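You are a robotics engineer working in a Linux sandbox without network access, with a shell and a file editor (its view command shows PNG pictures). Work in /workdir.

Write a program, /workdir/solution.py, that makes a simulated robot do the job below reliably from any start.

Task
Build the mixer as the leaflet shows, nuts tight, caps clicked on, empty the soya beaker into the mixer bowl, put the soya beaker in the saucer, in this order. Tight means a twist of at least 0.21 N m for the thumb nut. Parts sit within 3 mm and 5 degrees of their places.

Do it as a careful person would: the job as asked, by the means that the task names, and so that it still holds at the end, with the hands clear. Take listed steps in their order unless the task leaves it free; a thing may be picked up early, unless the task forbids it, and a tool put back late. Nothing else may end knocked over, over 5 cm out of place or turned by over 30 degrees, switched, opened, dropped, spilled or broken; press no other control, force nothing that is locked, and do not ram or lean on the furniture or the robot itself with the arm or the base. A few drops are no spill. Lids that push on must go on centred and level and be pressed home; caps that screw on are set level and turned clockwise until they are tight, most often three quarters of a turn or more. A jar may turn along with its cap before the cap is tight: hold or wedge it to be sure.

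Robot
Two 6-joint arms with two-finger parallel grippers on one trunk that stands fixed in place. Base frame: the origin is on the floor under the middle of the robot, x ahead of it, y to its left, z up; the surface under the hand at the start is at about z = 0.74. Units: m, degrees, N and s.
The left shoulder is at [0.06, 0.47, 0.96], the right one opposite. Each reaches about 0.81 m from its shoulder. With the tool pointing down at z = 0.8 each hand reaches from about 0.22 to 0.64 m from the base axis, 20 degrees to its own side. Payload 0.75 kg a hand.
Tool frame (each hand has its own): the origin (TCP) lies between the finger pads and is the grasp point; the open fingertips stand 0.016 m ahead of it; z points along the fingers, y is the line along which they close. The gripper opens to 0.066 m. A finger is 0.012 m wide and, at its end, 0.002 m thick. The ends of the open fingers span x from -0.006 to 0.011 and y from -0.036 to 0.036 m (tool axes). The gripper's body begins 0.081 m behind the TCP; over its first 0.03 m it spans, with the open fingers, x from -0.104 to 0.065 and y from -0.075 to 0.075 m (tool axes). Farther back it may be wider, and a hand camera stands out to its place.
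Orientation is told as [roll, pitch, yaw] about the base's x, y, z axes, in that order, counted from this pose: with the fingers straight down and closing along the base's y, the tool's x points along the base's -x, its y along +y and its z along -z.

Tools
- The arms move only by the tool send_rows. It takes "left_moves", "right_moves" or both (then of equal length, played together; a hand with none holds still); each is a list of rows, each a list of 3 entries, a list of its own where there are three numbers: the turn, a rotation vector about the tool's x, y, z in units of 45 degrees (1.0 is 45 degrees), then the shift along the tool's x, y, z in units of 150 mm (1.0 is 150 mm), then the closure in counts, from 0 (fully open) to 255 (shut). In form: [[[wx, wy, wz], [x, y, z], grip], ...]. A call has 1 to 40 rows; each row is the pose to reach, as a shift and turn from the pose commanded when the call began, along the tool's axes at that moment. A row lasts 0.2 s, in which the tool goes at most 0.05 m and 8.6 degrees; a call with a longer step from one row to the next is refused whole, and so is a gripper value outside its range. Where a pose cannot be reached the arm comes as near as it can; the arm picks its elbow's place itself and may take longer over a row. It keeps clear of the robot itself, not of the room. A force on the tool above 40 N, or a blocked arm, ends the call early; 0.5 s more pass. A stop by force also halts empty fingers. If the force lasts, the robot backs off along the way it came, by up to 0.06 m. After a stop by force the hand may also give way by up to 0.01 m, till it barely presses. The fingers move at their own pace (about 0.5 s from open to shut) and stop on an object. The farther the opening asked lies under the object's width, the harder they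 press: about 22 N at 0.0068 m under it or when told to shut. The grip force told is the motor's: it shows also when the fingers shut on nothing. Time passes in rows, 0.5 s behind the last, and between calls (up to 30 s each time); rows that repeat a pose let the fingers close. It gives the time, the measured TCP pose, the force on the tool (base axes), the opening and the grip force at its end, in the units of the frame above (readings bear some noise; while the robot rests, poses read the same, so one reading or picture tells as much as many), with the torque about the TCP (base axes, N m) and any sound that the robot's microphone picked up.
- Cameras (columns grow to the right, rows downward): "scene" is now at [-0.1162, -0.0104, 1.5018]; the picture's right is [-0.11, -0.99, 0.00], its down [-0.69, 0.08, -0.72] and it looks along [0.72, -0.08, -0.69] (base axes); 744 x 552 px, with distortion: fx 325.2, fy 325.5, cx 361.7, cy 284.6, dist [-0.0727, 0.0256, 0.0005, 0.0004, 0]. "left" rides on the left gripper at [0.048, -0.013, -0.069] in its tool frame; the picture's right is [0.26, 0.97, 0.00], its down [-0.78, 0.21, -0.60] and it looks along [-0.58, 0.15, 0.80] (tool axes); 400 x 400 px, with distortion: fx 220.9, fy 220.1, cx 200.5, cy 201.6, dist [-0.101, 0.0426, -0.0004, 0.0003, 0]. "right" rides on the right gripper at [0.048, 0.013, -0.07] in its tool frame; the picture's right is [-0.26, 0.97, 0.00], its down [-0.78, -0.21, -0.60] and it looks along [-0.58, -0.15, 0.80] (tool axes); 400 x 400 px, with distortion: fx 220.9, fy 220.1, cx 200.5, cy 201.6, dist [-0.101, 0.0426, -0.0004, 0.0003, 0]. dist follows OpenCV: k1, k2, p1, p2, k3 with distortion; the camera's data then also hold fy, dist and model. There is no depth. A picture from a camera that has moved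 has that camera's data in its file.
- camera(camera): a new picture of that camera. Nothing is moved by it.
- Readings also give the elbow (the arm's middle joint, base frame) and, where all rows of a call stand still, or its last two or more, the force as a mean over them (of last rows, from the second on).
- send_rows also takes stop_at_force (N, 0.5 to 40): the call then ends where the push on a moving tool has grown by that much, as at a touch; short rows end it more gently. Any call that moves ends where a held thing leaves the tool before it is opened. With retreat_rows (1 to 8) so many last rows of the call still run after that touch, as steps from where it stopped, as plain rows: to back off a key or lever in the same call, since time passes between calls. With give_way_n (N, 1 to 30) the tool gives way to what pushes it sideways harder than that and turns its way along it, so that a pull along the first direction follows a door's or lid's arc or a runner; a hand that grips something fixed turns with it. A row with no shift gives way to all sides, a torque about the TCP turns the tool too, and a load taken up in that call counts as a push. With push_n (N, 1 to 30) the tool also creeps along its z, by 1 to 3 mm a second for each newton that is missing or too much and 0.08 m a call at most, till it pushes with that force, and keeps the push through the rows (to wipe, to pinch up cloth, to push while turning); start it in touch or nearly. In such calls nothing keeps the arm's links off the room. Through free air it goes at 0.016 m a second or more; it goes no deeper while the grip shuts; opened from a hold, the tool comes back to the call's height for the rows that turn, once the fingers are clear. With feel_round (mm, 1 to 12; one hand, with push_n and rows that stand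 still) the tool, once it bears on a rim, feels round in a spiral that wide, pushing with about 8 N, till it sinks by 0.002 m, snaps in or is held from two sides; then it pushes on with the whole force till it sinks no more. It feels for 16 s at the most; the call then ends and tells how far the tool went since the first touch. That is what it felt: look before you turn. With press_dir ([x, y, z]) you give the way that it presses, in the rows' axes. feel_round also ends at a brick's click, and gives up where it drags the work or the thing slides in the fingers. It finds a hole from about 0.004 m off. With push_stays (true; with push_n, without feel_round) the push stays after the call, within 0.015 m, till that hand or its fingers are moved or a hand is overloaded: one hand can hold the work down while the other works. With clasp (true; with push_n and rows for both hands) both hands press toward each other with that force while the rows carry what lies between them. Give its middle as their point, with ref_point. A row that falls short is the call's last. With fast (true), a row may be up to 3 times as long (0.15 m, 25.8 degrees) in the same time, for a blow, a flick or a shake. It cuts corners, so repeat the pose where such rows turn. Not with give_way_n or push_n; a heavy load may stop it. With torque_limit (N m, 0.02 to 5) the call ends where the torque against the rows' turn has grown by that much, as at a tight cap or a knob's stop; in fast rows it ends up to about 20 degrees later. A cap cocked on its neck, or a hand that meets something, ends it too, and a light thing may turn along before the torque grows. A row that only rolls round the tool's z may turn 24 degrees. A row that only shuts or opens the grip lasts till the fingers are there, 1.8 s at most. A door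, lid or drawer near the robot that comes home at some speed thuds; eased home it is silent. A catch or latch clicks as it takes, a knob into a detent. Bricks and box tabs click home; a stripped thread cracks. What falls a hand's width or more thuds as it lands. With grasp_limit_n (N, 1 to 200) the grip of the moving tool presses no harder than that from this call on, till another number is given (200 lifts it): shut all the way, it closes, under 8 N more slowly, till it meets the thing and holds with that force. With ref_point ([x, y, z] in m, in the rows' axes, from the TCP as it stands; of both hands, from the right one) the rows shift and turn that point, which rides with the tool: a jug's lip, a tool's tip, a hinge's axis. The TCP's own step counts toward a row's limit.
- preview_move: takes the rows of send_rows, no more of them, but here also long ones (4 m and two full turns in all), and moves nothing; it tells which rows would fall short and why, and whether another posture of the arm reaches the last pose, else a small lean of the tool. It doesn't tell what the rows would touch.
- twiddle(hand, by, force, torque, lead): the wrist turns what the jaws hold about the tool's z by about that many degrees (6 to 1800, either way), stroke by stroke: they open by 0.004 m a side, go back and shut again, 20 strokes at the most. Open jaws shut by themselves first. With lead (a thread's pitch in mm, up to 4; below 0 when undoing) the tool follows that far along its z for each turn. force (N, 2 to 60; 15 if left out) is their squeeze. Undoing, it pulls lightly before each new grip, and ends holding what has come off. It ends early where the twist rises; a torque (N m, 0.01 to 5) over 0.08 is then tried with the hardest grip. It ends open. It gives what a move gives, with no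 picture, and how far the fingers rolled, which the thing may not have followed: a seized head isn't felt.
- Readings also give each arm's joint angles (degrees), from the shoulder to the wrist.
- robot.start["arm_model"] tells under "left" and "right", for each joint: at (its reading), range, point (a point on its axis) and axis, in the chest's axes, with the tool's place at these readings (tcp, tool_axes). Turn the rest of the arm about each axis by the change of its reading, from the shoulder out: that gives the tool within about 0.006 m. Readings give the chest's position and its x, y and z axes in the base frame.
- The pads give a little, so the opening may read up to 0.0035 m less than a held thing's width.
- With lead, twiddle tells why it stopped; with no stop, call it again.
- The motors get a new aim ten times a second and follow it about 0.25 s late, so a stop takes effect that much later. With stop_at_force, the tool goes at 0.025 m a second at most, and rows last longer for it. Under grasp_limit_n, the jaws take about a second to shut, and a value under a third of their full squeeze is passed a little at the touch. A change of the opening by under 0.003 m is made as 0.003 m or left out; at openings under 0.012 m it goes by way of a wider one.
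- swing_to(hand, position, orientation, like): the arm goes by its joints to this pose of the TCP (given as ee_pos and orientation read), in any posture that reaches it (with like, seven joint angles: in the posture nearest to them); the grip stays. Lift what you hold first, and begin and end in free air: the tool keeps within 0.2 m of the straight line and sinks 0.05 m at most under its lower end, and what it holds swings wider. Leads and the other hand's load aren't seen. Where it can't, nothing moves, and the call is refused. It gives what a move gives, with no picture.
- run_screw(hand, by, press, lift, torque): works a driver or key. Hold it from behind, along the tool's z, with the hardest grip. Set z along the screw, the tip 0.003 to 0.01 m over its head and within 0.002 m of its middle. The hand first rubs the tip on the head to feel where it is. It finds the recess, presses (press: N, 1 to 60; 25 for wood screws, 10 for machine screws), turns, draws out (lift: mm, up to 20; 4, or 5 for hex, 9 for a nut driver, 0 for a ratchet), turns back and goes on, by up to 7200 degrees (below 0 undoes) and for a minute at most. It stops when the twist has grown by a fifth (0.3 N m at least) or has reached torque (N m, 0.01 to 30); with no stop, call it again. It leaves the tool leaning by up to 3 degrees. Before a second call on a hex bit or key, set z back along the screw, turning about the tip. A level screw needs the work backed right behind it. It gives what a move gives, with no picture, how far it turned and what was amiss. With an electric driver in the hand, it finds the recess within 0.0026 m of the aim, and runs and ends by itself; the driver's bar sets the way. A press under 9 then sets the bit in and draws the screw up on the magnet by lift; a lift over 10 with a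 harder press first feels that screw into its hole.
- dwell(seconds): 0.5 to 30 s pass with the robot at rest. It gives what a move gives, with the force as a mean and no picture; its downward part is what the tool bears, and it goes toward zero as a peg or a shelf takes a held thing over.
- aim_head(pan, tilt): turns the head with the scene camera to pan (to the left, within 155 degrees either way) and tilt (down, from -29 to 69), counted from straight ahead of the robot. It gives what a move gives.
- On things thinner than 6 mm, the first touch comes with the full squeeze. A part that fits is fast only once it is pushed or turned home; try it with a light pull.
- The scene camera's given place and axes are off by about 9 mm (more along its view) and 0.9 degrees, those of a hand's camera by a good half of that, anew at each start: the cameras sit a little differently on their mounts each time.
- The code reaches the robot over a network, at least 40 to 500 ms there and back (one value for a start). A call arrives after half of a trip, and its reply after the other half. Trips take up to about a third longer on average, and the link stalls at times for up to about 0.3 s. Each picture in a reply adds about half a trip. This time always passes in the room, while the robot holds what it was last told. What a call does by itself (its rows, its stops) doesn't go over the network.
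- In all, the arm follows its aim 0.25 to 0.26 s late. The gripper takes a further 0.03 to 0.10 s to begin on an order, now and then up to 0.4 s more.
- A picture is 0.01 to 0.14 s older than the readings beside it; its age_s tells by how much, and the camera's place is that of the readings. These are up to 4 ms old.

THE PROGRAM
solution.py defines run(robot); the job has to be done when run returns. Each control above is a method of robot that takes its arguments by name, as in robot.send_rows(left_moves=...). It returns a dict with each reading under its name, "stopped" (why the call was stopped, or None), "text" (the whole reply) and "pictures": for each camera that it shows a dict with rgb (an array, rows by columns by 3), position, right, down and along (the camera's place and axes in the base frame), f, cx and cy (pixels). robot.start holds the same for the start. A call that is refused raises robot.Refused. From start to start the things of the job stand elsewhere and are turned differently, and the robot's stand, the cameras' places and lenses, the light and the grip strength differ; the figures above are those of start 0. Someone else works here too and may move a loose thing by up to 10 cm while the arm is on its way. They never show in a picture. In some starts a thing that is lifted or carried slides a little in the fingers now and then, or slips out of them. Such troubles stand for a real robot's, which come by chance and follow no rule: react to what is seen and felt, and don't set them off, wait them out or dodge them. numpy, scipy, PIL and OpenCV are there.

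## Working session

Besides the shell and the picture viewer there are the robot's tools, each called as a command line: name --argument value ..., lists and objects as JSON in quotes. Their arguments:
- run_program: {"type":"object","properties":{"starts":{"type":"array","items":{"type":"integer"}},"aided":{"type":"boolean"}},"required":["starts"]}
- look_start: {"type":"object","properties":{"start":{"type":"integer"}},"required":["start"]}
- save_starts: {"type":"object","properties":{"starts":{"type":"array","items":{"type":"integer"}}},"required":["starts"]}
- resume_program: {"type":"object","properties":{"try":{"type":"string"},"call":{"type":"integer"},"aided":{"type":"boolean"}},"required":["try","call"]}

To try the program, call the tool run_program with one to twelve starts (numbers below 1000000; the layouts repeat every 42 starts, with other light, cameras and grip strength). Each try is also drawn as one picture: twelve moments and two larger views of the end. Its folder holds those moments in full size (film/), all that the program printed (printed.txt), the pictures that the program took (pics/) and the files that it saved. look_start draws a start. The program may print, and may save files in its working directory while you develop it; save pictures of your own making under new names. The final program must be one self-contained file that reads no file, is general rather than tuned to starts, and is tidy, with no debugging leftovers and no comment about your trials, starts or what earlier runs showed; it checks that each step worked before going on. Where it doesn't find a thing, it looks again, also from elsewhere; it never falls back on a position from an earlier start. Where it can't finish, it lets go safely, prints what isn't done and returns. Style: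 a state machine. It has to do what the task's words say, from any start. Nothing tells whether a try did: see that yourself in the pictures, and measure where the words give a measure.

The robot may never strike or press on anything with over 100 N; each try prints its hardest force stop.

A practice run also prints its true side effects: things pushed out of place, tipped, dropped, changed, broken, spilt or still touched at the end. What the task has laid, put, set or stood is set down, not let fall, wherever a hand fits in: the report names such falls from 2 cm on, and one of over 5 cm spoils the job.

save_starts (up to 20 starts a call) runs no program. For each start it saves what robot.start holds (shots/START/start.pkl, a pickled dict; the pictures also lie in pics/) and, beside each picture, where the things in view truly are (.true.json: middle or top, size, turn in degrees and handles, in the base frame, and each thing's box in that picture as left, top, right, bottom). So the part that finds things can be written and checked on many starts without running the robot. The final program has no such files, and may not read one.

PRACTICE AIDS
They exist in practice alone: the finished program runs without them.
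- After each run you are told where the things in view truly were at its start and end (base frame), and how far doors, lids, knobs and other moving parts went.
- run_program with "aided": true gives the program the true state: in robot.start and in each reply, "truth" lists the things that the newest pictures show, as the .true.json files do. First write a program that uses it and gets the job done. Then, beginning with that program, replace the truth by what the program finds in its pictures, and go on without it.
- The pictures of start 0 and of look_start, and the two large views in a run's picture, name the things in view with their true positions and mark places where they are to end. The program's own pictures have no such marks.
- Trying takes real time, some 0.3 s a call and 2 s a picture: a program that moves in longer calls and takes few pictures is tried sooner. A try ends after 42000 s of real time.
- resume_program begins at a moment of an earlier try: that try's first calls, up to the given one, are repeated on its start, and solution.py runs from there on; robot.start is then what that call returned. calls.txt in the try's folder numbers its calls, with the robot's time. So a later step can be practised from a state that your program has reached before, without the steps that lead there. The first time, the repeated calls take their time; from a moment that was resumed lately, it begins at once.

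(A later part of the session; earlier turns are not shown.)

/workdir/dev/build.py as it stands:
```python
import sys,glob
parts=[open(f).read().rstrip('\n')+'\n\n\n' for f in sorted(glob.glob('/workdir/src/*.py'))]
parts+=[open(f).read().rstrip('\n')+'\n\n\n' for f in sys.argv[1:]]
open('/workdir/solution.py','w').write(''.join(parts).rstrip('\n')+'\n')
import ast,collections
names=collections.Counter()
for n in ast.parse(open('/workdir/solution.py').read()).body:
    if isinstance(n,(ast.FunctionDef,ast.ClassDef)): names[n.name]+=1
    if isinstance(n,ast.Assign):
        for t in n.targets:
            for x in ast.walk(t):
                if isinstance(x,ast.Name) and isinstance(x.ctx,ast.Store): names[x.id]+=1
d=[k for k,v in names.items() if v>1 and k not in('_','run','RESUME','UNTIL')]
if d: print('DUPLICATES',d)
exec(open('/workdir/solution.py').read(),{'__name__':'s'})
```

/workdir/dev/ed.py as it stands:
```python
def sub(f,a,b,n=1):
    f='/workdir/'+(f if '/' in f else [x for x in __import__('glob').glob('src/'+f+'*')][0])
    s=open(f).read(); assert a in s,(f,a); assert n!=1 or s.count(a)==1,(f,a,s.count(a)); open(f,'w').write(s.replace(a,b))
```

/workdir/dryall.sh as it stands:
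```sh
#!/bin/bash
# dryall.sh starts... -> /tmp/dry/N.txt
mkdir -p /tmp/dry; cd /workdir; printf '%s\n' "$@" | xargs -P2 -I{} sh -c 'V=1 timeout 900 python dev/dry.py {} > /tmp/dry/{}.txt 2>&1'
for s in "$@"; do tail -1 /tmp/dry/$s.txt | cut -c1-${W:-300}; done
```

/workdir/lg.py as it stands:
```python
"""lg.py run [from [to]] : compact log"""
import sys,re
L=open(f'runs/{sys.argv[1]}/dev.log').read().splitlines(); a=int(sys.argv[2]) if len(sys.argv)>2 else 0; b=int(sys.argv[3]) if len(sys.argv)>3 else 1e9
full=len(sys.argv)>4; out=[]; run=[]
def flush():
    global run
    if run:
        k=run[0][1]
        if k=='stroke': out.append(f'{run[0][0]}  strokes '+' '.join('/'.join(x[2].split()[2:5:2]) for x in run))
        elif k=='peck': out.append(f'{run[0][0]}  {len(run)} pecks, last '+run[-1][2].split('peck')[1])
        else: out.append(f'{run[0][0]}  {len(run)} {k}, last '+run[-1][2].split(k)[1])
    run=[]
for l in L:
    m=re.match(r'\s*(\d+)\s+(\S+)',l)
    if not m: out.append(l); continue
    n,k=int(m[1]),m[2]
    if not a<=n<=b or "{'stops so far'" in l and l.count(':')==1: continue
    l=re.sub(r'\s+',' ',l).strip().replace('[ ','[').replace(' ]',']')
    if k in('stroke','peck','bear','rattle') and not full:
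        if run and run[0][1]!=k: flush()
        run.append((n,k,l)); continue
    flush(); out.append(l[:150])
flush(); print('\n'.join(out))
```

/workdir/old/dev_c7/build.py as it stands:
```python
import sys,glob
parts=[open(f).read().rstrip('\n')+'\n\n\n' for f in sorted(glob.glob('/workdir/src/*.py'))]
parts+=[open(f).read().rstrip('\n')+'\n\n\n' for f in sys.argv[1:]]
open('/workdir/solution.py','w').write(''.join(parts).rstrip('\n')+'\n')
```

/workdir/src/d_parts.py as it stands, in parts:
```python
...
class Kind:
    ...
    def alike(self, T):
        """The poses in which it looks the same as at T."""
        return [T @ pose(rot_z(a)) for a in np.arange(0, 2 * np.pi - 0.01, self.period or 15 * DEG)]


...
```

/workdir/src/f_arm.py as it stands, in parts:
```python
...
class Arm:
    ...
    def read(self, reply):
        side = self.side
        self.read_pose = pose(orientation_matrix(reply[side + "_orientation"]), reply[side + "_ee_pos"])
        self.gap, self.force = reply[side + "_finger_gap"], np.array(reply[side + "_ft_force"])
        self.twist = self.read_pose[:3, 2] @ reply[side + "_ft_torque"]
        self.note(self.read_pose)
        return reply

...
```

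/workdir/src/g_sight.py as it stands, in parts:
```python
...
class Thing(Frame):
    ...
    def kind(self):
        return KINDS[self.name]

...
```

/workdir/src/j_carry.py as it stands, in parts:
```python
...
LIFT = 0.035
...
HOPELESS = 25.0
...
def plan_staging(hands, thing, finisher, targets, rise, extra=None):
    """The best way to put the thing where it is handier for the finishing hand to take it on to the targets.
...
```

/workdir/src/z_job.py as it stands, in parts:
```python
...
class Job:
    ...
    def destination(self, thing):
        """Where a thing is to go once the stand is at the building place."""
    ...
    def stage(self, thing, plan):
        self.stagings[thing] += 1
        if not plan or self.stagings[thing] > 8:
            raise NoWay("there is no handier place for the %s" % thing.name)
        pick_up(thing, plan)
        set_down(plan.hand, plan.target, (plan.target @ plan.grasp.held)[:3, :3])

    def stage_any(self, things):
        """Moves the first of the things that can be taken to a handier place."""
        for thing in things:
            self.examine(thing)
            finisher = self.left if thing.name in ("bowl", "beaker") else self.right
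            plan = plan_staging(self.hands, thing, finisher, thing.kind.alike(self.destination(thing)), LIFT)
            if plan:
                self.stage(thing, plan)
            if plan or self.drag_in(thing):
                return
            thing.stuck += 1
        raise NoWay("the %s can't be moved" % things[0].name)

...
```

View /workdir/v/a.png

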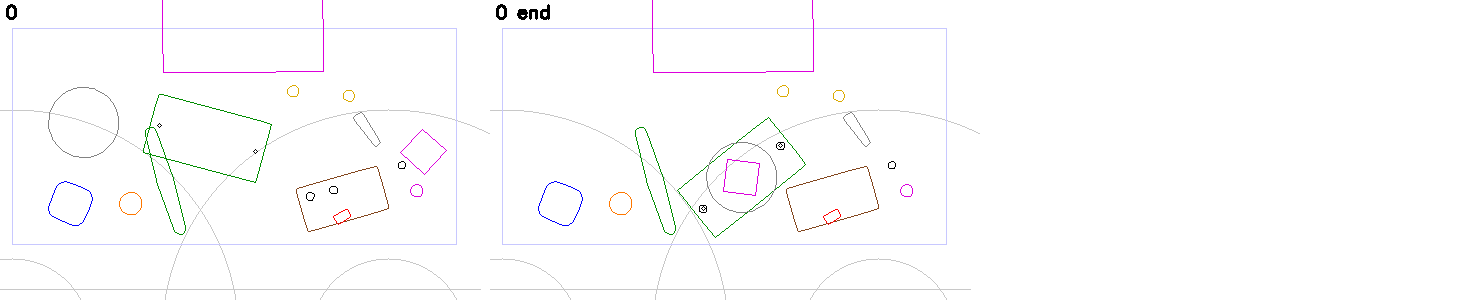

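```bash
cd /workdir && python - <<'E'
exec(open('dev/ed.py').read())
sub('z_job','''            plan = plan_staging(self.hands, thing, finisher, thing.kind.alike(self.destination(thing)), LIFT)
            if plan:
                self.stage(thing, plan)
''','''            targets = thing.kind.alike(self.destination(thing))
            plan = plan_staging(self.hands, thing, finisher, targets, LIFT)
            if plan and plan.hand is not finisher and plan.cost > HOPELESS - 5 and not self.stand_placed:
                self.world.reserved = []  # the other hand will take it on before the stand comes
                plan = plan_staging(self.hands, thing, finisher, targets, LIFT)
            if plan:
                self.stage(thing, plan)
''')
E
X=0.2 F=4 timeout 570 ./dryall.sh 0 4; cat /tmp/dry/{0,4}.txt | cut -c1-700; python dev/build.py dev/aid.py; (X=0.12 F=4 SEED=1 nice ./dryall.sh 5 6 7 8 9 10 11 12 13 14 15 16 > /tmp/inj1.txt 2>&1 &)
```

```text
0 FAIL6 t162 rows 7497 [ 457 -118  -49] pulls 4 moves 15 ['sleeve:r28.5>(332,-444)'] fetch/clear_round/stage_any/stage: there is no handier place for the beaker
4 OK t136 rows 8267 [ 426 -132  135] pulls 2 moves 8 ['beaker:l4.7>(298,249)']
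    shaft_cap:r0.5>(488,-504) pulll32 bridge:r0.7 MOVED ! bridge:l1.5 MOVED ! bridge:r1.0 SLIP0 ! bridge:l1.5>(368,-72) bridge:r0.7>(572,-528) paddle:r0.6 SLIP0 ! paddle:r0.6>(548,-336) pullr17c pulll32 pullr-24 bowl:l0.7 SLIP0 paddle:r0.0 sleeve:r0.0 sleeve:r0.0 SLIP90 ! sleeve:r28.5>(332,-444) sleeve:r2.6>(571,-282) sleeve:r2.0 NOWAYIN !>(344,-203) sleeve:r0.0 bridge:r0.0 MOVED ! bridge:r0.0 bush:r0.3 nut:r0.4 NOWAYIN ! SLIP90 ! nut:r2.7 SLIP90 ! nut:r0.8 nut:r2.1>(464,-583) nut:r1.8 SLIP0 ! nut:r0.1 NOWAYIN ! SLIP90 ! nut:l2.4 MOVED ! beaker:l0.3>(368,179) beaker:l0.3>(368,179) beaker:l0.3>(368,179) beaker:l0.3>(368,179) beaker:l0.3>(368,179) beaker:l0.3>(368,179) beaker:l0.3>(368,179) be
0 FAIL6 t162 rows 7497 [ 457 -118  -49] pulls 4 moves 15 ['sleeve:r28.5>(332,-444)'] fetch/clear_round/stage_any/stage: there is no handier place for the beaker
    drag_bridge_r70 bridge:r1.3 SLIP0 ! bridge:r1.3 MOVED ! bridge:r1.3 SLIP0 ! bridge:r1.3 MOVED ! bridge:r1.3 SLIP0 ! bridge:r1.3>(440,-384) nut:r0.2>(428,-552) nut:r0.4>(572,-480) pullr-24 pullr-24 bowl:l0.2 paddle:r0.0 sleeve:r0.0 sleeve:r0.0 bridge:r0.1 bush:r0.4 SLIP90 ! bush:r2.9>(464,-338) bush:r2.0 nut:r0.2 SLIP0 ! nut:r0.2 SLIP0 ! nut:r0.2 MOVED ! nut:r0.1 STUCK ! nut:r0.1 SLIP180 ! nut:r3.6 MOVED ! nut:r3.4>(479,-474) nut:r1.8 crank:r0.1 NOWAYIN !>(481,-374) crank:r0.0 SLIP0 ! crank:r0.0 crank_cap:r2.0 NOWAYIN !>(479,-546) crank_cap:r1.6 SLIP90 ! crank_cap:r2.5 shaft_cap:r3.9 SLIP180 ! shaft_cap:r3.9>(479,-414) shaft_cap:r2.1 beaker:l4.7>(298,249)
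4 OK t136 rows 8267 [ 426 -132  135] pulls 2 moves 8 ['beaker:l4.7>(298,249)']
```

run_program --starts '[8,12,16,19]' --aided true

```text
start 8: the program ran to its end; ended at 1982 s after 982 calls; force stops 0; side effects: none; picture: runs/062_start8/film.png
truly, at the start (base frame, m): mixer stand middle [0.454, -0.064, 0.808], turned 79.0 degrees; mixer bowl middle [0.534, 0.247, 0.776], turned 163.0 degrees; mixer paddle middle [0.581, -0.298, 0.807], turned 180.0 degrees; mixer bridge middle [0.268, -0.053, 0.745], turned -93.0 degrees; long sleeve middle [0.294, -0.269, 0.795], turned -90.0 degrees; long sleeve middle [0.294, -0.329, 0.795], turned -90.0 degrees; shaft bush middle [0.549, -0.433, 0.75], turned 96.0 degrees; mixer crank middle [0.469, -0.507, 0.757], turned 73.0 degrees; thumb nut middle [0.364, -0.298, 0.747], turned -62.0 degrees; thumb nut middle [0.439, -0.266, 0.747], turned -115.0 degrees; shaft cap middle [0.373, -0.352, 0.748], turned 172.0 degrees; crank cap middle [0.486, -0.367, 0.751], turned 171.0 degrees; soya beaker middle [0.375, 0.152, 0.783], turned -86.0 degrees; saucer top [0.32, 0.267, 0.744], turned 160.0 degrees; saucer middle [0.32, 0.267, 0.746], turned 160.0 degrees; peg board middle [0.266, -0.344, 0.753], turned -90.0 degrees
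truly, at the end (base frame, m): mixer stand middle [0.398, -0.1, 0.808], turned 140.0 degrees; mixer bowl middle [0.397, -0.101, 0.79], turned 153.0 degrees; mixer paddle middle [0.397, -0.101, 0.825], turned -128.0 degrees; mixer bridge middle [0.398, -0.1, 0.854], turned -41.0 degrees; long sleeve middle [0.492, -0.181, 0.801], turned -103.0 degrees; long sleeve middle [0.302, -0.019, 0.801], turned -57.0 degrees; mixer crank middle [0.37, -0.08, 0.885], turned 143.0 degrees; thumb nut middle [0.303, -0.019, 0.866], turned -83.0 degrees; thumb nut middle [0.493, -0.181, 0.866], turned -104.0 degrees; shaft cap middle [0.397, -0.1, 0.889], turned -166.0 degrees; crank cap middle [0.341, -0.058, 0.898], turned -9.0 degrees; soya beaker middle [0.319, 0.267, 0.787], turned -111.0 degrees; saucer top [0.32, 0.267, 0.744], turned 160.0 degrees; peg board middle [0.266, -0.343, 0.753], turned -91.0 degrees; saucer middle [0.32, 0.267, 0.746], turned 160.0 degrees
The job is done.

start 12: the program ran to its end; ended at 205 s after 59 calls; force stops 0; side effects: none; picture: runs/062_start12/film.png
truly, at the start (base frame, m): mixer stand middle [0.49, -0.103, 0.808], turned 91.0 degrees; mixer bowl middle [0.53, 0.263, 0.776], turned -23.0 degrees; mixer paddle middle [0.556, -0.338, 0.807], turned -78.0 degrees; mixer bridge middle [0.314, -0.139, 0.745], turned -93.0 degrees; long sleeve middle [0.412, -0.352, 0.795], turned -111.0 degrees; long sleeve middle [0.391, -0.408, 0.795], turned -111.0 degrees; shaft bush middle [0.515, -0.462, 0.75], turned -49.0 degrees; mixer crank middle [0.652, -0.519, 0.757], turned 169.0 degrees; thumb nut middle [0.319, 0.047, 0.747], turned 101.0 degrees; thumb nut middle [0.377, -0.329, 0.755], turned 53.0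 degrees; shaft cap middle [0.263, -0.494, 0.749], turned -72.0 degrees; crank cap middle [0.548, -0.559, 0.751], turned 169.0 degrees; soya beaker middle [0.344, 0.147, 0.783], turned 127.0 degrees; saucer top [0.324, 0.282, 0.744], turned -55.0 degrees; peg board middle [0.359, -0.412, 0.753], turned -111.0 degrees; saucer middle [0.324, 0.282, 0.746], turned -55.0 degrees
truly, at the end (base frame, m): mixer stand middle [0.49, -0.103, 0.808], turned 91.0 degrees; mixer bowl middle [0.53, 0.263, 0.776], turned -23.0 degrees; mixer paddle middle [0.556, -0.338, 0.807], turned -78.0 degrees; mixer bridge middle [0.314, -0.139, 0.745], turned -93.0 degrees; long sleeve middle [0.412, -0.352, 0.795], turned -111.0 degrees; long sleeve middle [0.391, -0.408, 0.795], turned -111.0 degrees; shaft bush middle [0.515, -0.462, 0.75], turned -49.0 degrees; mixer crank middle [0.652, -0.519, 0.757], turned 169.0 degrees; thumb nut middle [0.319, 0.047, 0.747], turned 101.0 degrees; thumb nut middle [0.377, -0.329, 0.755], turned 53.0 degrees; shaft cap middle [0.263, -0.494, 0.749], turned -72.0 degrees; crank cap middle [0.548, -0.559, 0.751], turned 169.0 degrees; soya beaker middle [0.344, 0.147, 0.783], turned 127.0 degrees; saucer top [0.324, 0.282, 0.744], turned -55.0 degrees; peg board middle [0.359, -0.412, 0.753], turned -111.0 degrees; saucer middle [0.324, 0.282, 0.746], turned -55.0 degrees
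Not done: fit the bowl, fit the paddle, fit the sleeve, fit the sleeve, fit the bridge, fit the bush, fit the nut, fit the nut, fit the crank, fit the crank cap, fit the shaft cap, empty the beaker, put the beaker in the saucer

start 16: the program ran to its end; ended at 2303 s after 1046 calls; force stops 1, the hardest at 40 N; side effects: none; picture: runs/062_start16/film.png
truly, at the start (base frame, m): mixer stand middle [0.501, -0.026, 0.808], turned -85.0 degrees; mixer bowl middle [0.586, 0.319, 0.776], turned -98.0 degrees; mixer paddle middle [0.658, -0.299, 0.807], turned 58.0 degrees; mixer bridge middle [0.348, -0.049, 0.745], turned -91.0 degrees; long sleeve middle [0.41, -0.295, 0.795], turned -84.0 degrees; long sleeve middle [0.415, -0.355, 0.795], turned -84.0 degrees; shaft bush middle [0.427, -0.22, 0.75], turned -145.0 degrees; mixer crank middle [0.67, -0.061, 0.757], turned 82.0 degrees; thumb nut middle [0.502, -0.496, 0.747], turned 38.0 degrees; thumb nut middle [0.323, -0.131, 0.749], turned 90.0 degrees; shaft cap middle [0.534, -0.23, 0.748], turned 78.0 degrees; crank cap middle [0.436, -0.55, 0.751], turned -149.0 degrees; soya beaker middle [0.356, 0.167, 0.783], turned -118.0 degrees; saucer top [0.368, 0.333, 0.744], turned -81.0 degrees; saucer middle [0.368, 0.333, 0.746], turned -81.0 degrees
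truly, at the end (base frame, m): mixer stand middle [0.448, -0.144, 0.808], turned -52.0 degrees; mixer bowl middle [0.448, -0.142, 0.79], turned -96.0 degrees; mixer paddle middle [0.448, -0.143, 0.825], turned 45.0 degrees; mixer bridge middle [0.448, -0.144, 0.854], turned -52.0 degrees; long sleeve middle [0.525, -0.242, 0.801], turned -75.0 degrees; long sleeve middle [0.37, -0.045, 0.801], turned -49.0 degrees; shaft bush middle [0.448, -0.143, 0.859], turned -139.0 degrees; mixer crank middle [0.67, -0.061, 0.757], turned 82.0 degrees; thumb nut middle [0.371, -0.045, 0.866], turned 64.0 degrees; thumb nut middle [0.525, -0.242, 0.866], turned 50.0 degrees; shaft cap middle [0.494, -0.411, 0.748], turned 66.0 degrees; crank cap middle [0.436, -0.55, 0.751], turned -149.0 degrees; soya beaker middle [0.356, 0.167, 0.783], turned -118.0 degrees; saucer top [0.368, 0.333, 0.744], turned -81.0 degrees; peg board middle [0.389, -0.373, 0.753], turned -84.0 degrees; saucer middle [0.368, 0.333, 0.746], turned -81.0 degrees
Not done: fit the crank, fit the crank cap, fit the shaft cap, empty the beaker, put the beaker in the saucer

start 19: the program did not end by itself; ended at 65 s after 39 calls; force stops 0; side effects: none; picture: runs/062_start19/film.png
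truly, at the start (base frame, m): mixer stand middle [0.474, -0.086, 0.808], turned 172.0 degrees; mixer bowl middle [0.485, 0.165, 0.776], turned 48.0 degrees; mixer paddle middle [0.595, -0.303, 0.807], turned -90.0 degrees; mixer bridge middle [0.257, -0.054, 0.745], turned -79.0 degrees; long sleeve middle [0.319, -0.278, 0.795], turned -73.0 degrees; long sleeve middle [0.336, -0.335, 0.795], turned -73.0 degrees; shaft bush middle [0.436, -0.494, 0.75], turned -52.0 degrees; mixer crank middle [0.507, -0.449, 0.757], turned -108.0 degrees; thumb nut middle [0.272, -0.386, 0.755], turned 103.0 degrees; thumb nut middle [0.467, -0.238, 0.747], turned 83.0 degrees; shaft cap middle [0.452, -0.416, 0.748], turned -88.0 degrees; crank cap middle [0.352, -0.244, 0.755], turned -32.0 degrees; soya beaker middle [0.294, 0.141, 0.783], turned -90.0 degrees; saucer top [0.315, 0.362, 0.744], turned -74.0 degrees; saucer middle [0.315, 0.362, 0.746], turned -74.0 degrees; peg board middle [0.314, -0.358, 0.753], turned -73.0 degrees
truly, at the end (base frame, m): mixer stand middle [0.474, -0.086, 0.808], turned 172.0 degrees; mixer bowl middle [0.485, 0.165, 0.776], turned 48.0 degrees; mixer paddle middle [0.595, -0.303, 0.807], turned -90.0 degrees; mixer bridge middle [0.257, -0.054, 0.745], turned -79.0 degrees; long sleeve middle [0.319, -0.278, 0.795], turned -73.0 degrees; long sleeve middle [0.336, -0.335, 0.795], turned -73.0 degrees; shaft bush middle [0.436, -0.494, 0.75], turned -52.0 degrees; mixer crank middle [0.507, -0.449, 0.757], turned -108.0 degrees; thumb nut middle [0.272, -0.386, 0.755], turned 103.0 degrees; thumb nut middle [0.467, -0.238, 0.747], turned 83.0 degrees; shaft cap middle [0.452, -0.416, 0.748], turned -88.0 degrees; crank cap middle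 [0.352, -0.244, 0.755], turned -32.0 degrees; soya beaker middle [0.294, 0.141, 0.783], turned -90.0 degrees; saucer top [0.315, 0.362, 0.744], turned -74.0 degrees; peg board middle [0.314, -0.358, 0.753], turned -73.0 degrees; saucer middle [0.315, 0.362, 0.746], turned -74.0 degrees
```

```bash
cd /workdir; for s in 12 19; do echo "--- $s"; python lg.py 062_start$s | cut -c1-200 | tail -40; cat runs/062_start$s/printed.txt | tail -5; done; tail -3 runs/062_start19/calls.txt; echo --- 16; python lg.py 062_start16 | grep -v "==\|let go\|bear\|gap" | cut -c1-170; cat /tmp/inj1.txt
```

```text
--- 12
0 == wake (fit the bowl) t 0
18 == survey (fit the bowl) t 21
39 find stand True 0.63 [487.8 -108.7 809.6]
39 == gather (fit the bowl) t 80
43 make_out shaft cap True 0.91 axis [-9.5 -3.1 0.]
43 == walk_stand (fit the bowl) t 117 [486.9 -107.2 90.2]
43 SETBACK the bridge can't be moved walk_stand/stage_any
43 == recover (fit the bowl) t 117
46 == walk_stand (fit the bowl) t 131 [486.9 -107.2 90.2]
46 SETBACK the bridge can't be moved walk_stand/stage_any
46 == recover (fit the bowl) t 131
49 == walk_stand (fit the bowl) t 144 [486.9 -107.2 90.2]
49 SETBACK the bridge can't be moved walk_stand/stage_any
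49 == recover (fit the bowl) t 144
52 == walk_stand (fit the bowl) t 160 [486.9 -107.2 90.2]
52 SETBACK the bridge can't be moved walk_stand/stage_any
52 == recover (fit the bowl) t 160
55 == walk_stand (fit the bowl) t 175 [486.9 -107.2 90.2]
55 SETBACK the bridge can't be moved walk_stand/stage_any
55 == recover (fit the bowl) t 175
58 == walk_stand (fit the bowl) t 190 [486.9 -107.2 90.2]
58 SETBACK the bridge can't be moved walk_stand/stage_any
58 == give_up (fit the bowl) t 190
59 stand [486.9 -107.2 90.2] t 204 setbacks 6
Not done: fit the bowl, fit the paddle, fit the sleeve, fit the sleeve, fit the bridge, fit the bush, fit the nut, fit the nut, fit the crank, fit the crank cap, fit the shaft cap, empty the beaker, put the beaker in the saucer
--- 19
0 == wake (fit the bowl) t 0
18 == survey (fit the bowl) t 15
39 find stand True 0.65 [469.1 -87.7 809.5]
39 find beaker True 0.70 [289. 141.1 782.6]
39 == gather (fit the bowl) t 65
39 == walk_stand (fit the bowl) t 65 [469.6 -86.1 171.7]
37 61.2 s camera
38 65.3 s send_rows
39 65.3 s camera
--- 16
39 pick bridge right cost 0.5 lean 0 w 42 [350.8 -43.8 744.8] -> [572. -420. 740.]
65 make_out nut True 1.29 axis [-0. 0. 10.]
65 pick nut right cost 0.7 lean 0 w 28 [330.4 -129.8 747.] -> [524. -576. 740.]
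91 make_out bush True 1.01 axis [-0. 0. 10.]
91 pick bush right cost 0.5 lean 15 w 30 [431.4 -216.6 749.8] -> [368. -576. 740.]
130 pull left 1.0 24 [504.1 -21. 95.9] want [454.6 -37. 119.9] guess [462.2 -25.7 115.]
153 pull right -1.0 -32 creep [462.3 -10.7 113.1] want [399.9 -67.7 81.1] guess [398.8 -63.1 80.8]
161 make_out shaft cap True 1.32 axis [-0. 0. 10.]
161 pick shaft cap right cost 0.3 lean 0 w 18 [538.3 -225.6 748.] -> [500. -408. 740.]
164 look bridge:False 0.07
166 look bridge:False 0.05
173 look bridge:False 0.10
180 look bridge:False 0.10
183 look bridge:False 0.01
192 pull right -1.0 6 [399.1 -65.4 82.1] want [412.2 -66.5 88.1] guess [408.6 -67.4 87.2]
193 look bridge:False 0.05
214 pull right 1.0 -24 [409.2 -67.8 87.1] want [459.4 -81.2 63.1] guess [461.2 -79.2 63.6]
218 look bridge:False 0.06
228 !! row 4 (right hand): the force on the tool passed its limit at 40 N (the reading
236 pull right 1.0 6 [460.9 -85.9 63.1] want [449. -80.6 69.1] guess [447.5 -83.2 69.1]
244 look bridge:False 0.08
246 look bridge:False 0.08
260 pull right -1.0 32 [446.3 -86.1 68.7] want [514.9 -92.5 100.7] guess [515.1 -95.8 100.8]
261 look bridge:False 0.00
264 look bridge:False 0.06
269 look bridge:False 0.00
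278 pull right -1.0 11 [517.5 -82.9 97.5] want [540.8 -77.6 108.5] guess [540.4 -83.1 107.6]
279 look bridge:False 0.00
282 pick bridge right cost 0.5 lean 0 w 42 [572.3 -419. 744.9] -> [584. -456. 740.]
286 look bridge:False 0.06
287 look bridge:False 0.04
287 SETBACK the bridge is not where it was seen walk_stand/stage_any/stage/pick_up/take_hold/reach_for/confirm
297 find bridge True 0.97 [607.8 -365.4 745.3]
297 pick bridge right cost 0.6 lean 0 w 42 [607.8 -365.4 745.3] -> [584. -456. 740.]
335 pull left 1.0 24 [536.9 -74.8 106.3] want [491.2 -99.5 130.4] guess [490.5 -89.7 128.5]
352 pull right 1.0 6 [487.7 -78.9 126.7] want [477.7 -87.3 132.7] guess [479.6 -86. 131.9]
370 pull right -1.0 6 [479.6 -86.5 131.7] want [488.9 -77.3 137.7] guess [496. -86.5 136.9]
390 pull right -1.0 -17 creep [488.8 -79.9 136.3] want [475.5 -123. 119.3] guess [468.2 -113.3 119.5]
412 pull right 1.0 -24 [467. -113.7 120.] want [516.4 -97.7 96.] guess [515.3 -96. 96.2]
434 pull right 1.0 32 [519.5 -104.7 97.7] want [456.4 -132.5 129.7] guess [454.3 -133. 130.8]
438 pick bowl left cost 3.3 lean 35 w 2 [585.9 323.6 775.5] -> [451.5 -140.7 754.]
458  14 pecks, last  off [-2.2 -1.2] at [-2.5 3.3 1.5]
546 pick paddle right cost 0.6 lean 15 w 12 [663.9 -293.4 806.5] -> [452.2 -142.5 755.6]
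560 look stand:False 0.30
562 look stand:False 0.26
565  1 pecks, last  off [0. 0.] at [0.4 -2.5 10.8]
570  3 rattle, last  2.2 [-1.9 3. 1.7]
584 look stand:False 0.45
588 pick sleeve right cost 0.0 lean 0 w 20 [420.9 -352.6 795.4] -> [373.4 -43.5 754.2]
607  1 pecks, last  off [0. 0.] at [-0.4 -0.1 115.5]
622 pick sleeve right cost 0.0 lean 0 w 20 [414.7 -292.6 795.7] -> [530.4 -238.7 754.1]
646  7 pecks, last  off [-0.7 1.2] at [-2.3 1.4 117.]
695 pick bridge right cost 0.0 lean 0 w 42 [582.4 -454.9 745.] -> [452. -141.1 849.4]
718  1 pecks, last  off [0. 0.] at [0.2 0.8 22.8]
729 pick bush right cost 0.3 lean 0 w 30 [367.5 -575.8 750.] -> [451. -141.5 848.8]
755  1 pecks, last  off [0. 0.] at [-0.1 -1. 35.2]
760  1 rattle, last  13.8 [0.9 -0.2 9.]
774 make_out nut True 1.29 axis [-0. 0. 10.]
774 pick nut right cost 0.1 lean 0 w 28 [510.1 -493.3 746.9] -> [373.7 -43.2 859.4]
794  1 pecks, last  off [0. 0.] at [0.1 0.1 12.3]
815  strokes 295/-0.06 294/-0.04 295/-0.06 295/-0.04 294/-0.06 295/-0.02 294/-0.04 157/0.18
892 final twist -0.42
896 pick nut right cost 0.1 lean 0 w 28 [524.7 -577.9 746.8] -> [530.2 -237.9 859.1]
917  4 pecks, last  off [-1.4 0.] at [-0.5 -2.8 11.4]
952  strokes 294/-0.08 295/-0.01 295/-0.06 294/-0.06 295/-0.09 295/-0.06 294/-0.07 140/0.20
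1026 final twist -0.41
1030 SETBACK the crank can't be taken fetch/clear_round
1033 SETBACK the crank can't be taken fetch/clear_round
1036 SETBACK the crank can't be taken fetch/clear_round
1039 SETBACK the crank can't be taken fetch/clear_round
1042 SETBACK the crank can't be taken fetch/clear_round
1045 SETBACK the crank can't be taken fetch/clear_round
1046 stand [452.1 -140. 128.6] t 2303 setbacks 7
5 OK t53 rows 5522 [ 415 -119  -46] pulls 4 moves 3 ['beaker:l4.6>(335,280)']
7 OK t59 rows 5997 [423 -98 -47] pulls 2 moves 6 
8 OK t41 rows 5383 [ 413 -104  137] pulls 2 moves 3 
9 FAIL13 t50 rows 1619 [ 460 -159  -54] pulls 2 moves 3 ['bowl:l5.4>(512,83)']
10 OK t103 rows 6734 [ 454 -132  128] pulls 5 moves 6 ['crank:r22.2>(529,-376)', 'beaker:r5.9>(349,178)']
11 OK t61 rows 6036 [ 416 -121  -48] pulls 4 moves 4 
12 OK t78 rows 6297 [ 409 -134  132] pulls 1 moves 6 ['beaker:l4.6>(324,282)']
13 OK t34 rows 5216 [ 442 -144  124] pulls 2 moves 3 ['beaker:r8.3>(334,149)']
14 FAIL4 t54 rows 4490 [ 435 -121  127] pulls 2 moves 3  fetch/clear_round: the crank cap can't be taken
15 OK t81 rows 6206 [408 -93 130] pulls 2 moves 5 
16 OK t128 rows 8521 [ 453 -122  -51] pulls 6 moves 8 ['sleeve:r5.2>(488,-300)', 'bush:l5.7', 'beaker:l5.5>(368,333)']
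```

```bash
cd /workdir && pkill -f dryall; pkill -f dev/dry.py; cat src/l_walk.py; ls runs/062_start19/ck runs/062_start12/ck; ls -la --time-style=full-iso runs/062_start19 runs/062_start12 | cut -c20-; cat /tmp/dry/9.txt /tmp/dry/6.txt | cut -c1-600
```

```text
# ---------------------------------------------------------------------------
# Walking the stand, by its posts, to where the right hand can work on it from straight above
# ---------------------------------------------------------------------------

# The stand is heavy, but a pull across one post swings it easily about the other, and a slanting pull also
# makes that other one creep after. A swing is told by the pulled post's end (1 or -1), the turn, the creep
# as a share of the arc, and the stand's places (x, y, heading) on the way.
Swing = namedtuple("Swing", "end turn creep places")
POST = POST_X * MM
PLATE = np.array([0.145, 0.075])
SWINGS = np.array([(end, sense * turn * DEG, creep) for end in (1, -1) for sense in (1, -1)
                   for turn, creep in ((6, 0), (11, 0), (17, 0), (24, 0), (32, 0), (41, 0), (17, 0.35), (32, 0.35))])


def along(angles):
    return np.stack([np.cos(angles), np.sin(angles)], -1)


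def place_of(T):
    return np.r_[T[:2, 3], heading(T[:, 0])]


def pose_at(place):
    return pose(rot_z(place[2]), np.r_[place[:2], TABLE_Z])


def post_at(places, end):
    return places[..., :2] + POST * along(places[..., 2]) * np.asarray(end)[..., None]


def swung(place, end, turn, creep):
    end, turn = np.asarray(end)[..., None], np.asarray(turn)[..., None]
    crept = 2 * POST * np.abs(turn) * np.asarray(creep)[..., None] * along(place[2] + turn[..., 0] / 2)
    middle = place[:2] + end * (crept + POST * (along(place[2] + turn[..., 0]) - along(place[2])))
    return np.concatenate([middle, place[2] + turn], -1)


def pull_heading(place, swing):
    """The way in which the post has to be pulled at a place."""
    return place[2] + np.pi * (swing.end < 0) + np.sign(swing.turn) * (np.pi / 2 - np.arctan(2 * swing.creep))


def swing_made(place, end, shift):
    """The turn and the creep that go with a shift of the pulled post."""
    spoke = 2 * POST * end * along(place[2])
    gained = norm(spoke + shift) / norm(spoke)
    turn = wrap(heading(spoke + shift) - heading(spoke)) * (1 + gained) / 2
    return turn, (gained - 1) / max(abs(turn), 2 * DEG)


def plate_distances(places, points):
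    """How far the points lie outside the stand's plate, for each of its places."""
    off, axis = points - places[..., None, :2], along(places[..., None, 2])
    beyond = np.abs(np.stack([(off * axis).sum(-1), (off * axis[..., ::-1] * [-1, 1]).sum(-1)], -1)) - PLATE
    return np.linalg.norm(np.maximum(beyond, 0), axis=-1)


def unhandiness(places, left, right):
    """How badly places suit the work: both posts are for the right hand, the middle for the left as well.
    But first of all the posts have to leave the way of the wrist to a far part that they block."""
    posts = post_at(places[..., None, :], [1, -1])
    reach = np.linalg.norm(posts - right.shoulder[:2], axis=-1)
    across = np.linalg.norm(places[..., :2] - left.shoulder[:2], axis=-1)
    excess = [(reach - 0.515) / 0.03, (reach - 0.54) / 0.008, (0.31 - posts[..., 0]) / 0.02, (across[..., None] - 0.68) / 0.04]
    for thing in right.world.blocked[:1]:
        inward = unit(min((hand.shoulder[:2] - thing.middle[:2] for hand in (left, right)), key=norm))
        excess = [0.1 * term for term in excess] + [
            (0.13 - np.linalg.norm(posts - thing.middle[:2] - back * inward, axis=-1)) / 0.01 for back in (0.08, 0.18)]
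    return sum((np.maximum(term, 0) ** 2).sum(-1) for term in excess)


def pull_costs(hand, places, end):
    """How awkward it is to pull a post at these places; an arm reaches less far for a pull along itself."""
    posts = post_at(places, end)
    off = posts - hand.shoulder[:2]
    radial = np.abs((unit(off) * along(places[..., 2] + np.pi / 2)).sum(-1))
    beyond = np.linalg.norm(off, axis=-1) - (0.72 - 0.07 * soft(radial, 0.5, 1))
    return np.where((beyond < 0) & (posts[..., 0] > 0.27), soft(beyond, -0.06, 0), np.inf)


def plan_walks(hands, stand):
    """Walks, best first, as their cost, their swings and the things that have to make way."""
    world, start = stand.world, place_of(stand.pose)
    things, outlines = [thing for thing in world.standing(stand) if thing.loose], []
    for thing in things:
        points = apply(thing.pose, thing.shape.cloud)
        points = points[points[:, 2] < TABLE_Z + 0.14, :2]
        outlines.append(points[np.unique(np.round(points / 0.02), axis=0, return_index=True)[1]].astype(np.float32))
    bother = np.array([{"bridge": 3, "bowl": 4}.get(thing.name, 1.5) if thing.kind.pinches else 1e3 for thing in things])
    bother += 2 * np.array([thing.stuck for thing in things])
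    beam, taken = [(0.0, start, [], np.zeros(len(things), bool))], set()
    walks, (end, turn, creep) = [(unhandiness(start, *hands), [], beam[0][3])], SWINGS.T
    gaps = np.array([plate_distances(start, outline).min() for outline in outlines])
    for depth in range(8):
        steps, margins = [], np.clip(gaps - 2 * MM, MM, np.where(bother < 1e3, 0.026, 0.014) + 0.003 * min(depth, 3))
        for spent, place, swings, hit in beam:
            places = np.stack([swung(place, end, turn * share, creep) for share in (0, 0.25, 0.5, 0.75, 1)], 1)
            cost = spent + 1 + 0.5 * np.abs(turn) + 5 * creep
            cost += np.min([pull_costs(hand, places, end[:, None]).max(1) for hand in hands], 0)
            corners = places[:, -1, 0] - np.abs(along(places[:, -1, 2])) @ PLATE
            ranks = cost + 2 * np.log1p(unhandiness(places[:, -1], *hands))
            steps += [[ranks[k], cost[k], hit, swings + [Swing(*SWINGS[k], places[k])]]
                      for k in np.flatnonzero(np.isfinite(cost) & (corners > world.table[0, 0] + 0.01))]
        swept = np.array([step[3][-1].places[1:] for step in steps], np.float32).reshape(-1, 4, 3)
        room = np.array([plate_distances(swept, outline).min((1, 2)) for outline in outlines]).T
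        for step, hit in zip(steps, room < margins):
            step[2] = step[2] | hit
            step[0] += step[2] @ bother
        beam = []
        for rank, spent, hit, swings in sorted(steps, key=first):
            place = swings[-1].places[-1]
            walks.append((spent + hit @ bother + unhandiness(place, *hands), swings, hit))
            cell = tuple(np.round(place / [0.015, 0.015, 0.1]))
            if rank < 1e3 and cell not in taken and len(beam) < 200:
                taken.add(cell)
                beam.append((spent, place, swings, hit))
        if not beam or min(beam, key=first)[0] > min(walks, key=first)[0]:
            break
    return [(cost, swings, list(itertools.compress(things, hit)))
            for cost, swings, hit in sorted(walks, key=first)[:400] if cost < 1e3]


def plan_pull(hands, stand, swing, *gone):
    """The hand and the tool's first pose for a swing, with the post crossing a finger that pushes it; or None."""
    obstacles, options = stand.world.obstacles(stand, *gone), []
    obstacles.add(BARE_POST, pose(p=np.r_[post_at(swing.places[0], -swing.end), TABLE_Z]))
    posts, ahead = post_at(swing.places, swing.end), pull_heading(swing.places[2], swing)
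    leans = 30, 45, 58, -30, -45, -58
    for skew_angle, side, lean, height in itertools.product(range(-45, 46, 15), (90, -90), leans, (0.06, 0.085)):
        R = rot_z(ahead + (side + skew_angle) * DEG) @ rot_y(lean * DEG) @ TOOL_DOWN
        poses = [pose(R, np.r_[post, TABLE_Z + height] - R @ [PAD_X, 0, -2 * MM]) for post in posts]
        poses = np.array([backed(poses[0], 0.05)] + poses)
        for hand in hands:
            cost = hand.strain(poses).max() + 0.3 * hand.view_cost(poses[1]) + (skew_angle / 40) ** 2 + 10 * height
            options.append((cost, hand, poses))
    for cost, hand, poses in sorted(options, key=first):
        if cost < 12 and all(hand.clearance(obstacles, T, 0.034) > 0.012 for T in poses):
            return hand, poses[1]
    return None


def pull(hand, stand, swing, grasp):
    """Takes the post and draws it round the other one, pushing harder only as long as it lags."""
    local = inv(stand.pose) @ grasp
    hand.set_grip(0.034)
    for back in (0.05, 0.025):
        (hand.travel if back > 0.03 else hand.move)(backed(stand.pose @ local, back))
        if not hand.look(stand) and not hand.look(stand):
            raise Setback("the stand is not where it was seen")
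    hand.move(stand.pose @ local, 0.01)
    hand.settle(stand.pose @ local, across=2 * MM, along=3 * MM, lean=2 * DEG, tries=2)
    hand.check()
    hand.set_grip(0, 2)
    try:
        if not 3 * MM < hand.gap < 12 * MM:
            raise Setback("the fingers did not close on the post")
        start, place, sense = hand.pose, place_of(stand.pose), np.sign(swing.turn)
        force, turned, stops = 0.0, 0.0, 0
        for _ in range(8 + int(abs(swing.turn) / (2 * DEG))):
            aim = sense * min(abs(swing.turn), sense * turned + 4.5 * DEG)
            goal = swung(place, swing.end, aim, swing.creep)
            shift, ahead = post_at(goal, swing.end) - post_at(place, swing.end), along(pull_heading(goal, swing))
            hand.bear(hand.readings_for(nudged(start, np.r_[shift, 0, 0, 0, 0])), force * np.r_[ahead, 0], np.zeros(3))
            turned = swing_made(place, swing.end, (hand.pose - start)[:2, 3])[0]
            force = 0.0 if hand.stopped else np.clip(force + 45 * sense * (aim - turned), 0, 26)
            stops += bool(hand.stopped)
            if sense * (swing.turn - turned) < DEG or stops > 1 or hand.gap < 3 * MM:
                break
        hand.relax(3)
        place = swung(place, swing.end, *swing_made(place, swing.end, (hand.pose - start)[:2, 3]))
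        A = np.eye(6)
        A[:3, 3:] = skew(np.r_[along(place[2]) * POST * swing.end, 0])
        stand.reset(stand.estimator, pose_at(place), A @ variances([5, 5, 0.2], [0.05, 0.05, 1.5 + 5 * abs(turned)]) @ A.T)
    finally:
        hand.set_grip(0.04, 2)
        hand.withdraw(0.05)
runs/062_start12/ck:
0039.pkl
0043.pkl
0046.pkl
0049.pkl
0052.pkl
0055.pkl
0058.pkl

runs/062_start19/ck:
0039.pkl


 agent    4096 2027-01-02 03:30:25.339270974 +0000 .
 agent    4096 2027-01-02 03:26:11.711260276 +0000 ..
 agent    1114 1970-01-01 00:00:00.000000000 +0000 calls.txt
 agent    4096 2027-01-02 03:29:55.319269707 +0000 ck
 agent    1246 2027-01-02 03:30:17.597964011 +0000 dev.log
 agent    4096 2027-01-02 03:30:24.887270954 +0000 film
 agent 1064482 1970-01-01 00:00:00.000000000 +0000 film.png
 agent    4096 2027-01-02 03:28:20.739265718 +0000 look
 agent   35782 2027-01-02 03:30:17.597964011 +0000 looks.pkl
 agent    4096 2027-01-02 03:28:19.358739870 +0000 pics
 agent     228 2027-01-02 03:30:17.595270647 +0000 printed.txt
 agent  158596 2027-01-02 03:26:11.438006034 +0000 solution.py



 agent   4096 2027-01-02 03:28:01.395264902 +0000 .
 agent   4096 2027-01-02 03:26:11.711260276 +0000 ..
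 agent    697 1970-01-01 00:00:00.000000000 +0000 calls.txt
 agent   4096 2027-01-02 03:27:49.807264413 +0000 ck
 agent    264 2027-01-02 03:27:51.207264473 +0000 dev.log
 agent   4096 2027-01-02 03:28:01.063264888 +0000 film
 agent 920130 1970-01-01 00:00:00.000000000 +0000 film.png
 agent   4096 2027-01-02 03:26:53.303262030 +0000 look
 agent   4096 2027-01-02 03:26:53.105648287 +0000 pics
 agent      0 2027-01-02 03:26:12.085240806 +0000 printed.txt
 agent 158596 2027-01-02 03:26:11.710981119 +0000 solution.py
/workdir/dev/dry.py:84: RuntimeWarning: invalid value encountered in arccos
  TRUE[t]=scatter(t,R,.04); self.gap=self.closing=0; LOG.append('SLIP%d'%round(np.arccos(R[2,2])/DEG))
Traceback (most recent call last):
  File "/workdir/dev/dry.py", line 143, in dry
    try: state=state()
               ~~~~~^^
  File "/workdir/src/z_job.py", line 237, in fetch
    (pick_up if thing.loose else take_hold)(thing, plan)
    ~~~~~~~~~~~~~~~~~~~~~~~~~~~~~~~~~~~~~~~^^^^^^^^^^^^^
  File "/workdir/dev/dry.py", line 51, in pick_up
    LOG.append('%s:%s%.1f'%(thing.name.replace(' ','_'),plan.hand.side[0],plan.cost)); _pick(thing,plan)
                                                                                       ~~~~~^^^^^^^^^^^^
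  File "/workdir/src/j_carry.py", line 224, in pick_up
    hand.lift(LIFT)
    ~~~~~~~~~^^^^^^
  File "/workdir/dev/dry.py", line 84, in lift
    TRUE[t]=scatter(t,R,.04); self.gap=self.closing=0; LOG.append('SLIP%d'%round(np.arccos(R[2,2])/DEG))
                                                                           ~~~~~^^^^^^^^^^^^^^^^^^^^^^^
ValueError: cannot convert float NaN to integer
    bridge:r0.3>(548,-492) nut:r0.5>(476,-456) shaft_cap:r0.4>(548,-348) pulll32c pullr-41 bowl:l5.4>(512,83) bowl:r1.0
9 FAIL13 t50 rows 1619 [ 460 -159  -54] pulls 2 moves 3 ['bowl:l5.4>(512,83)']
```

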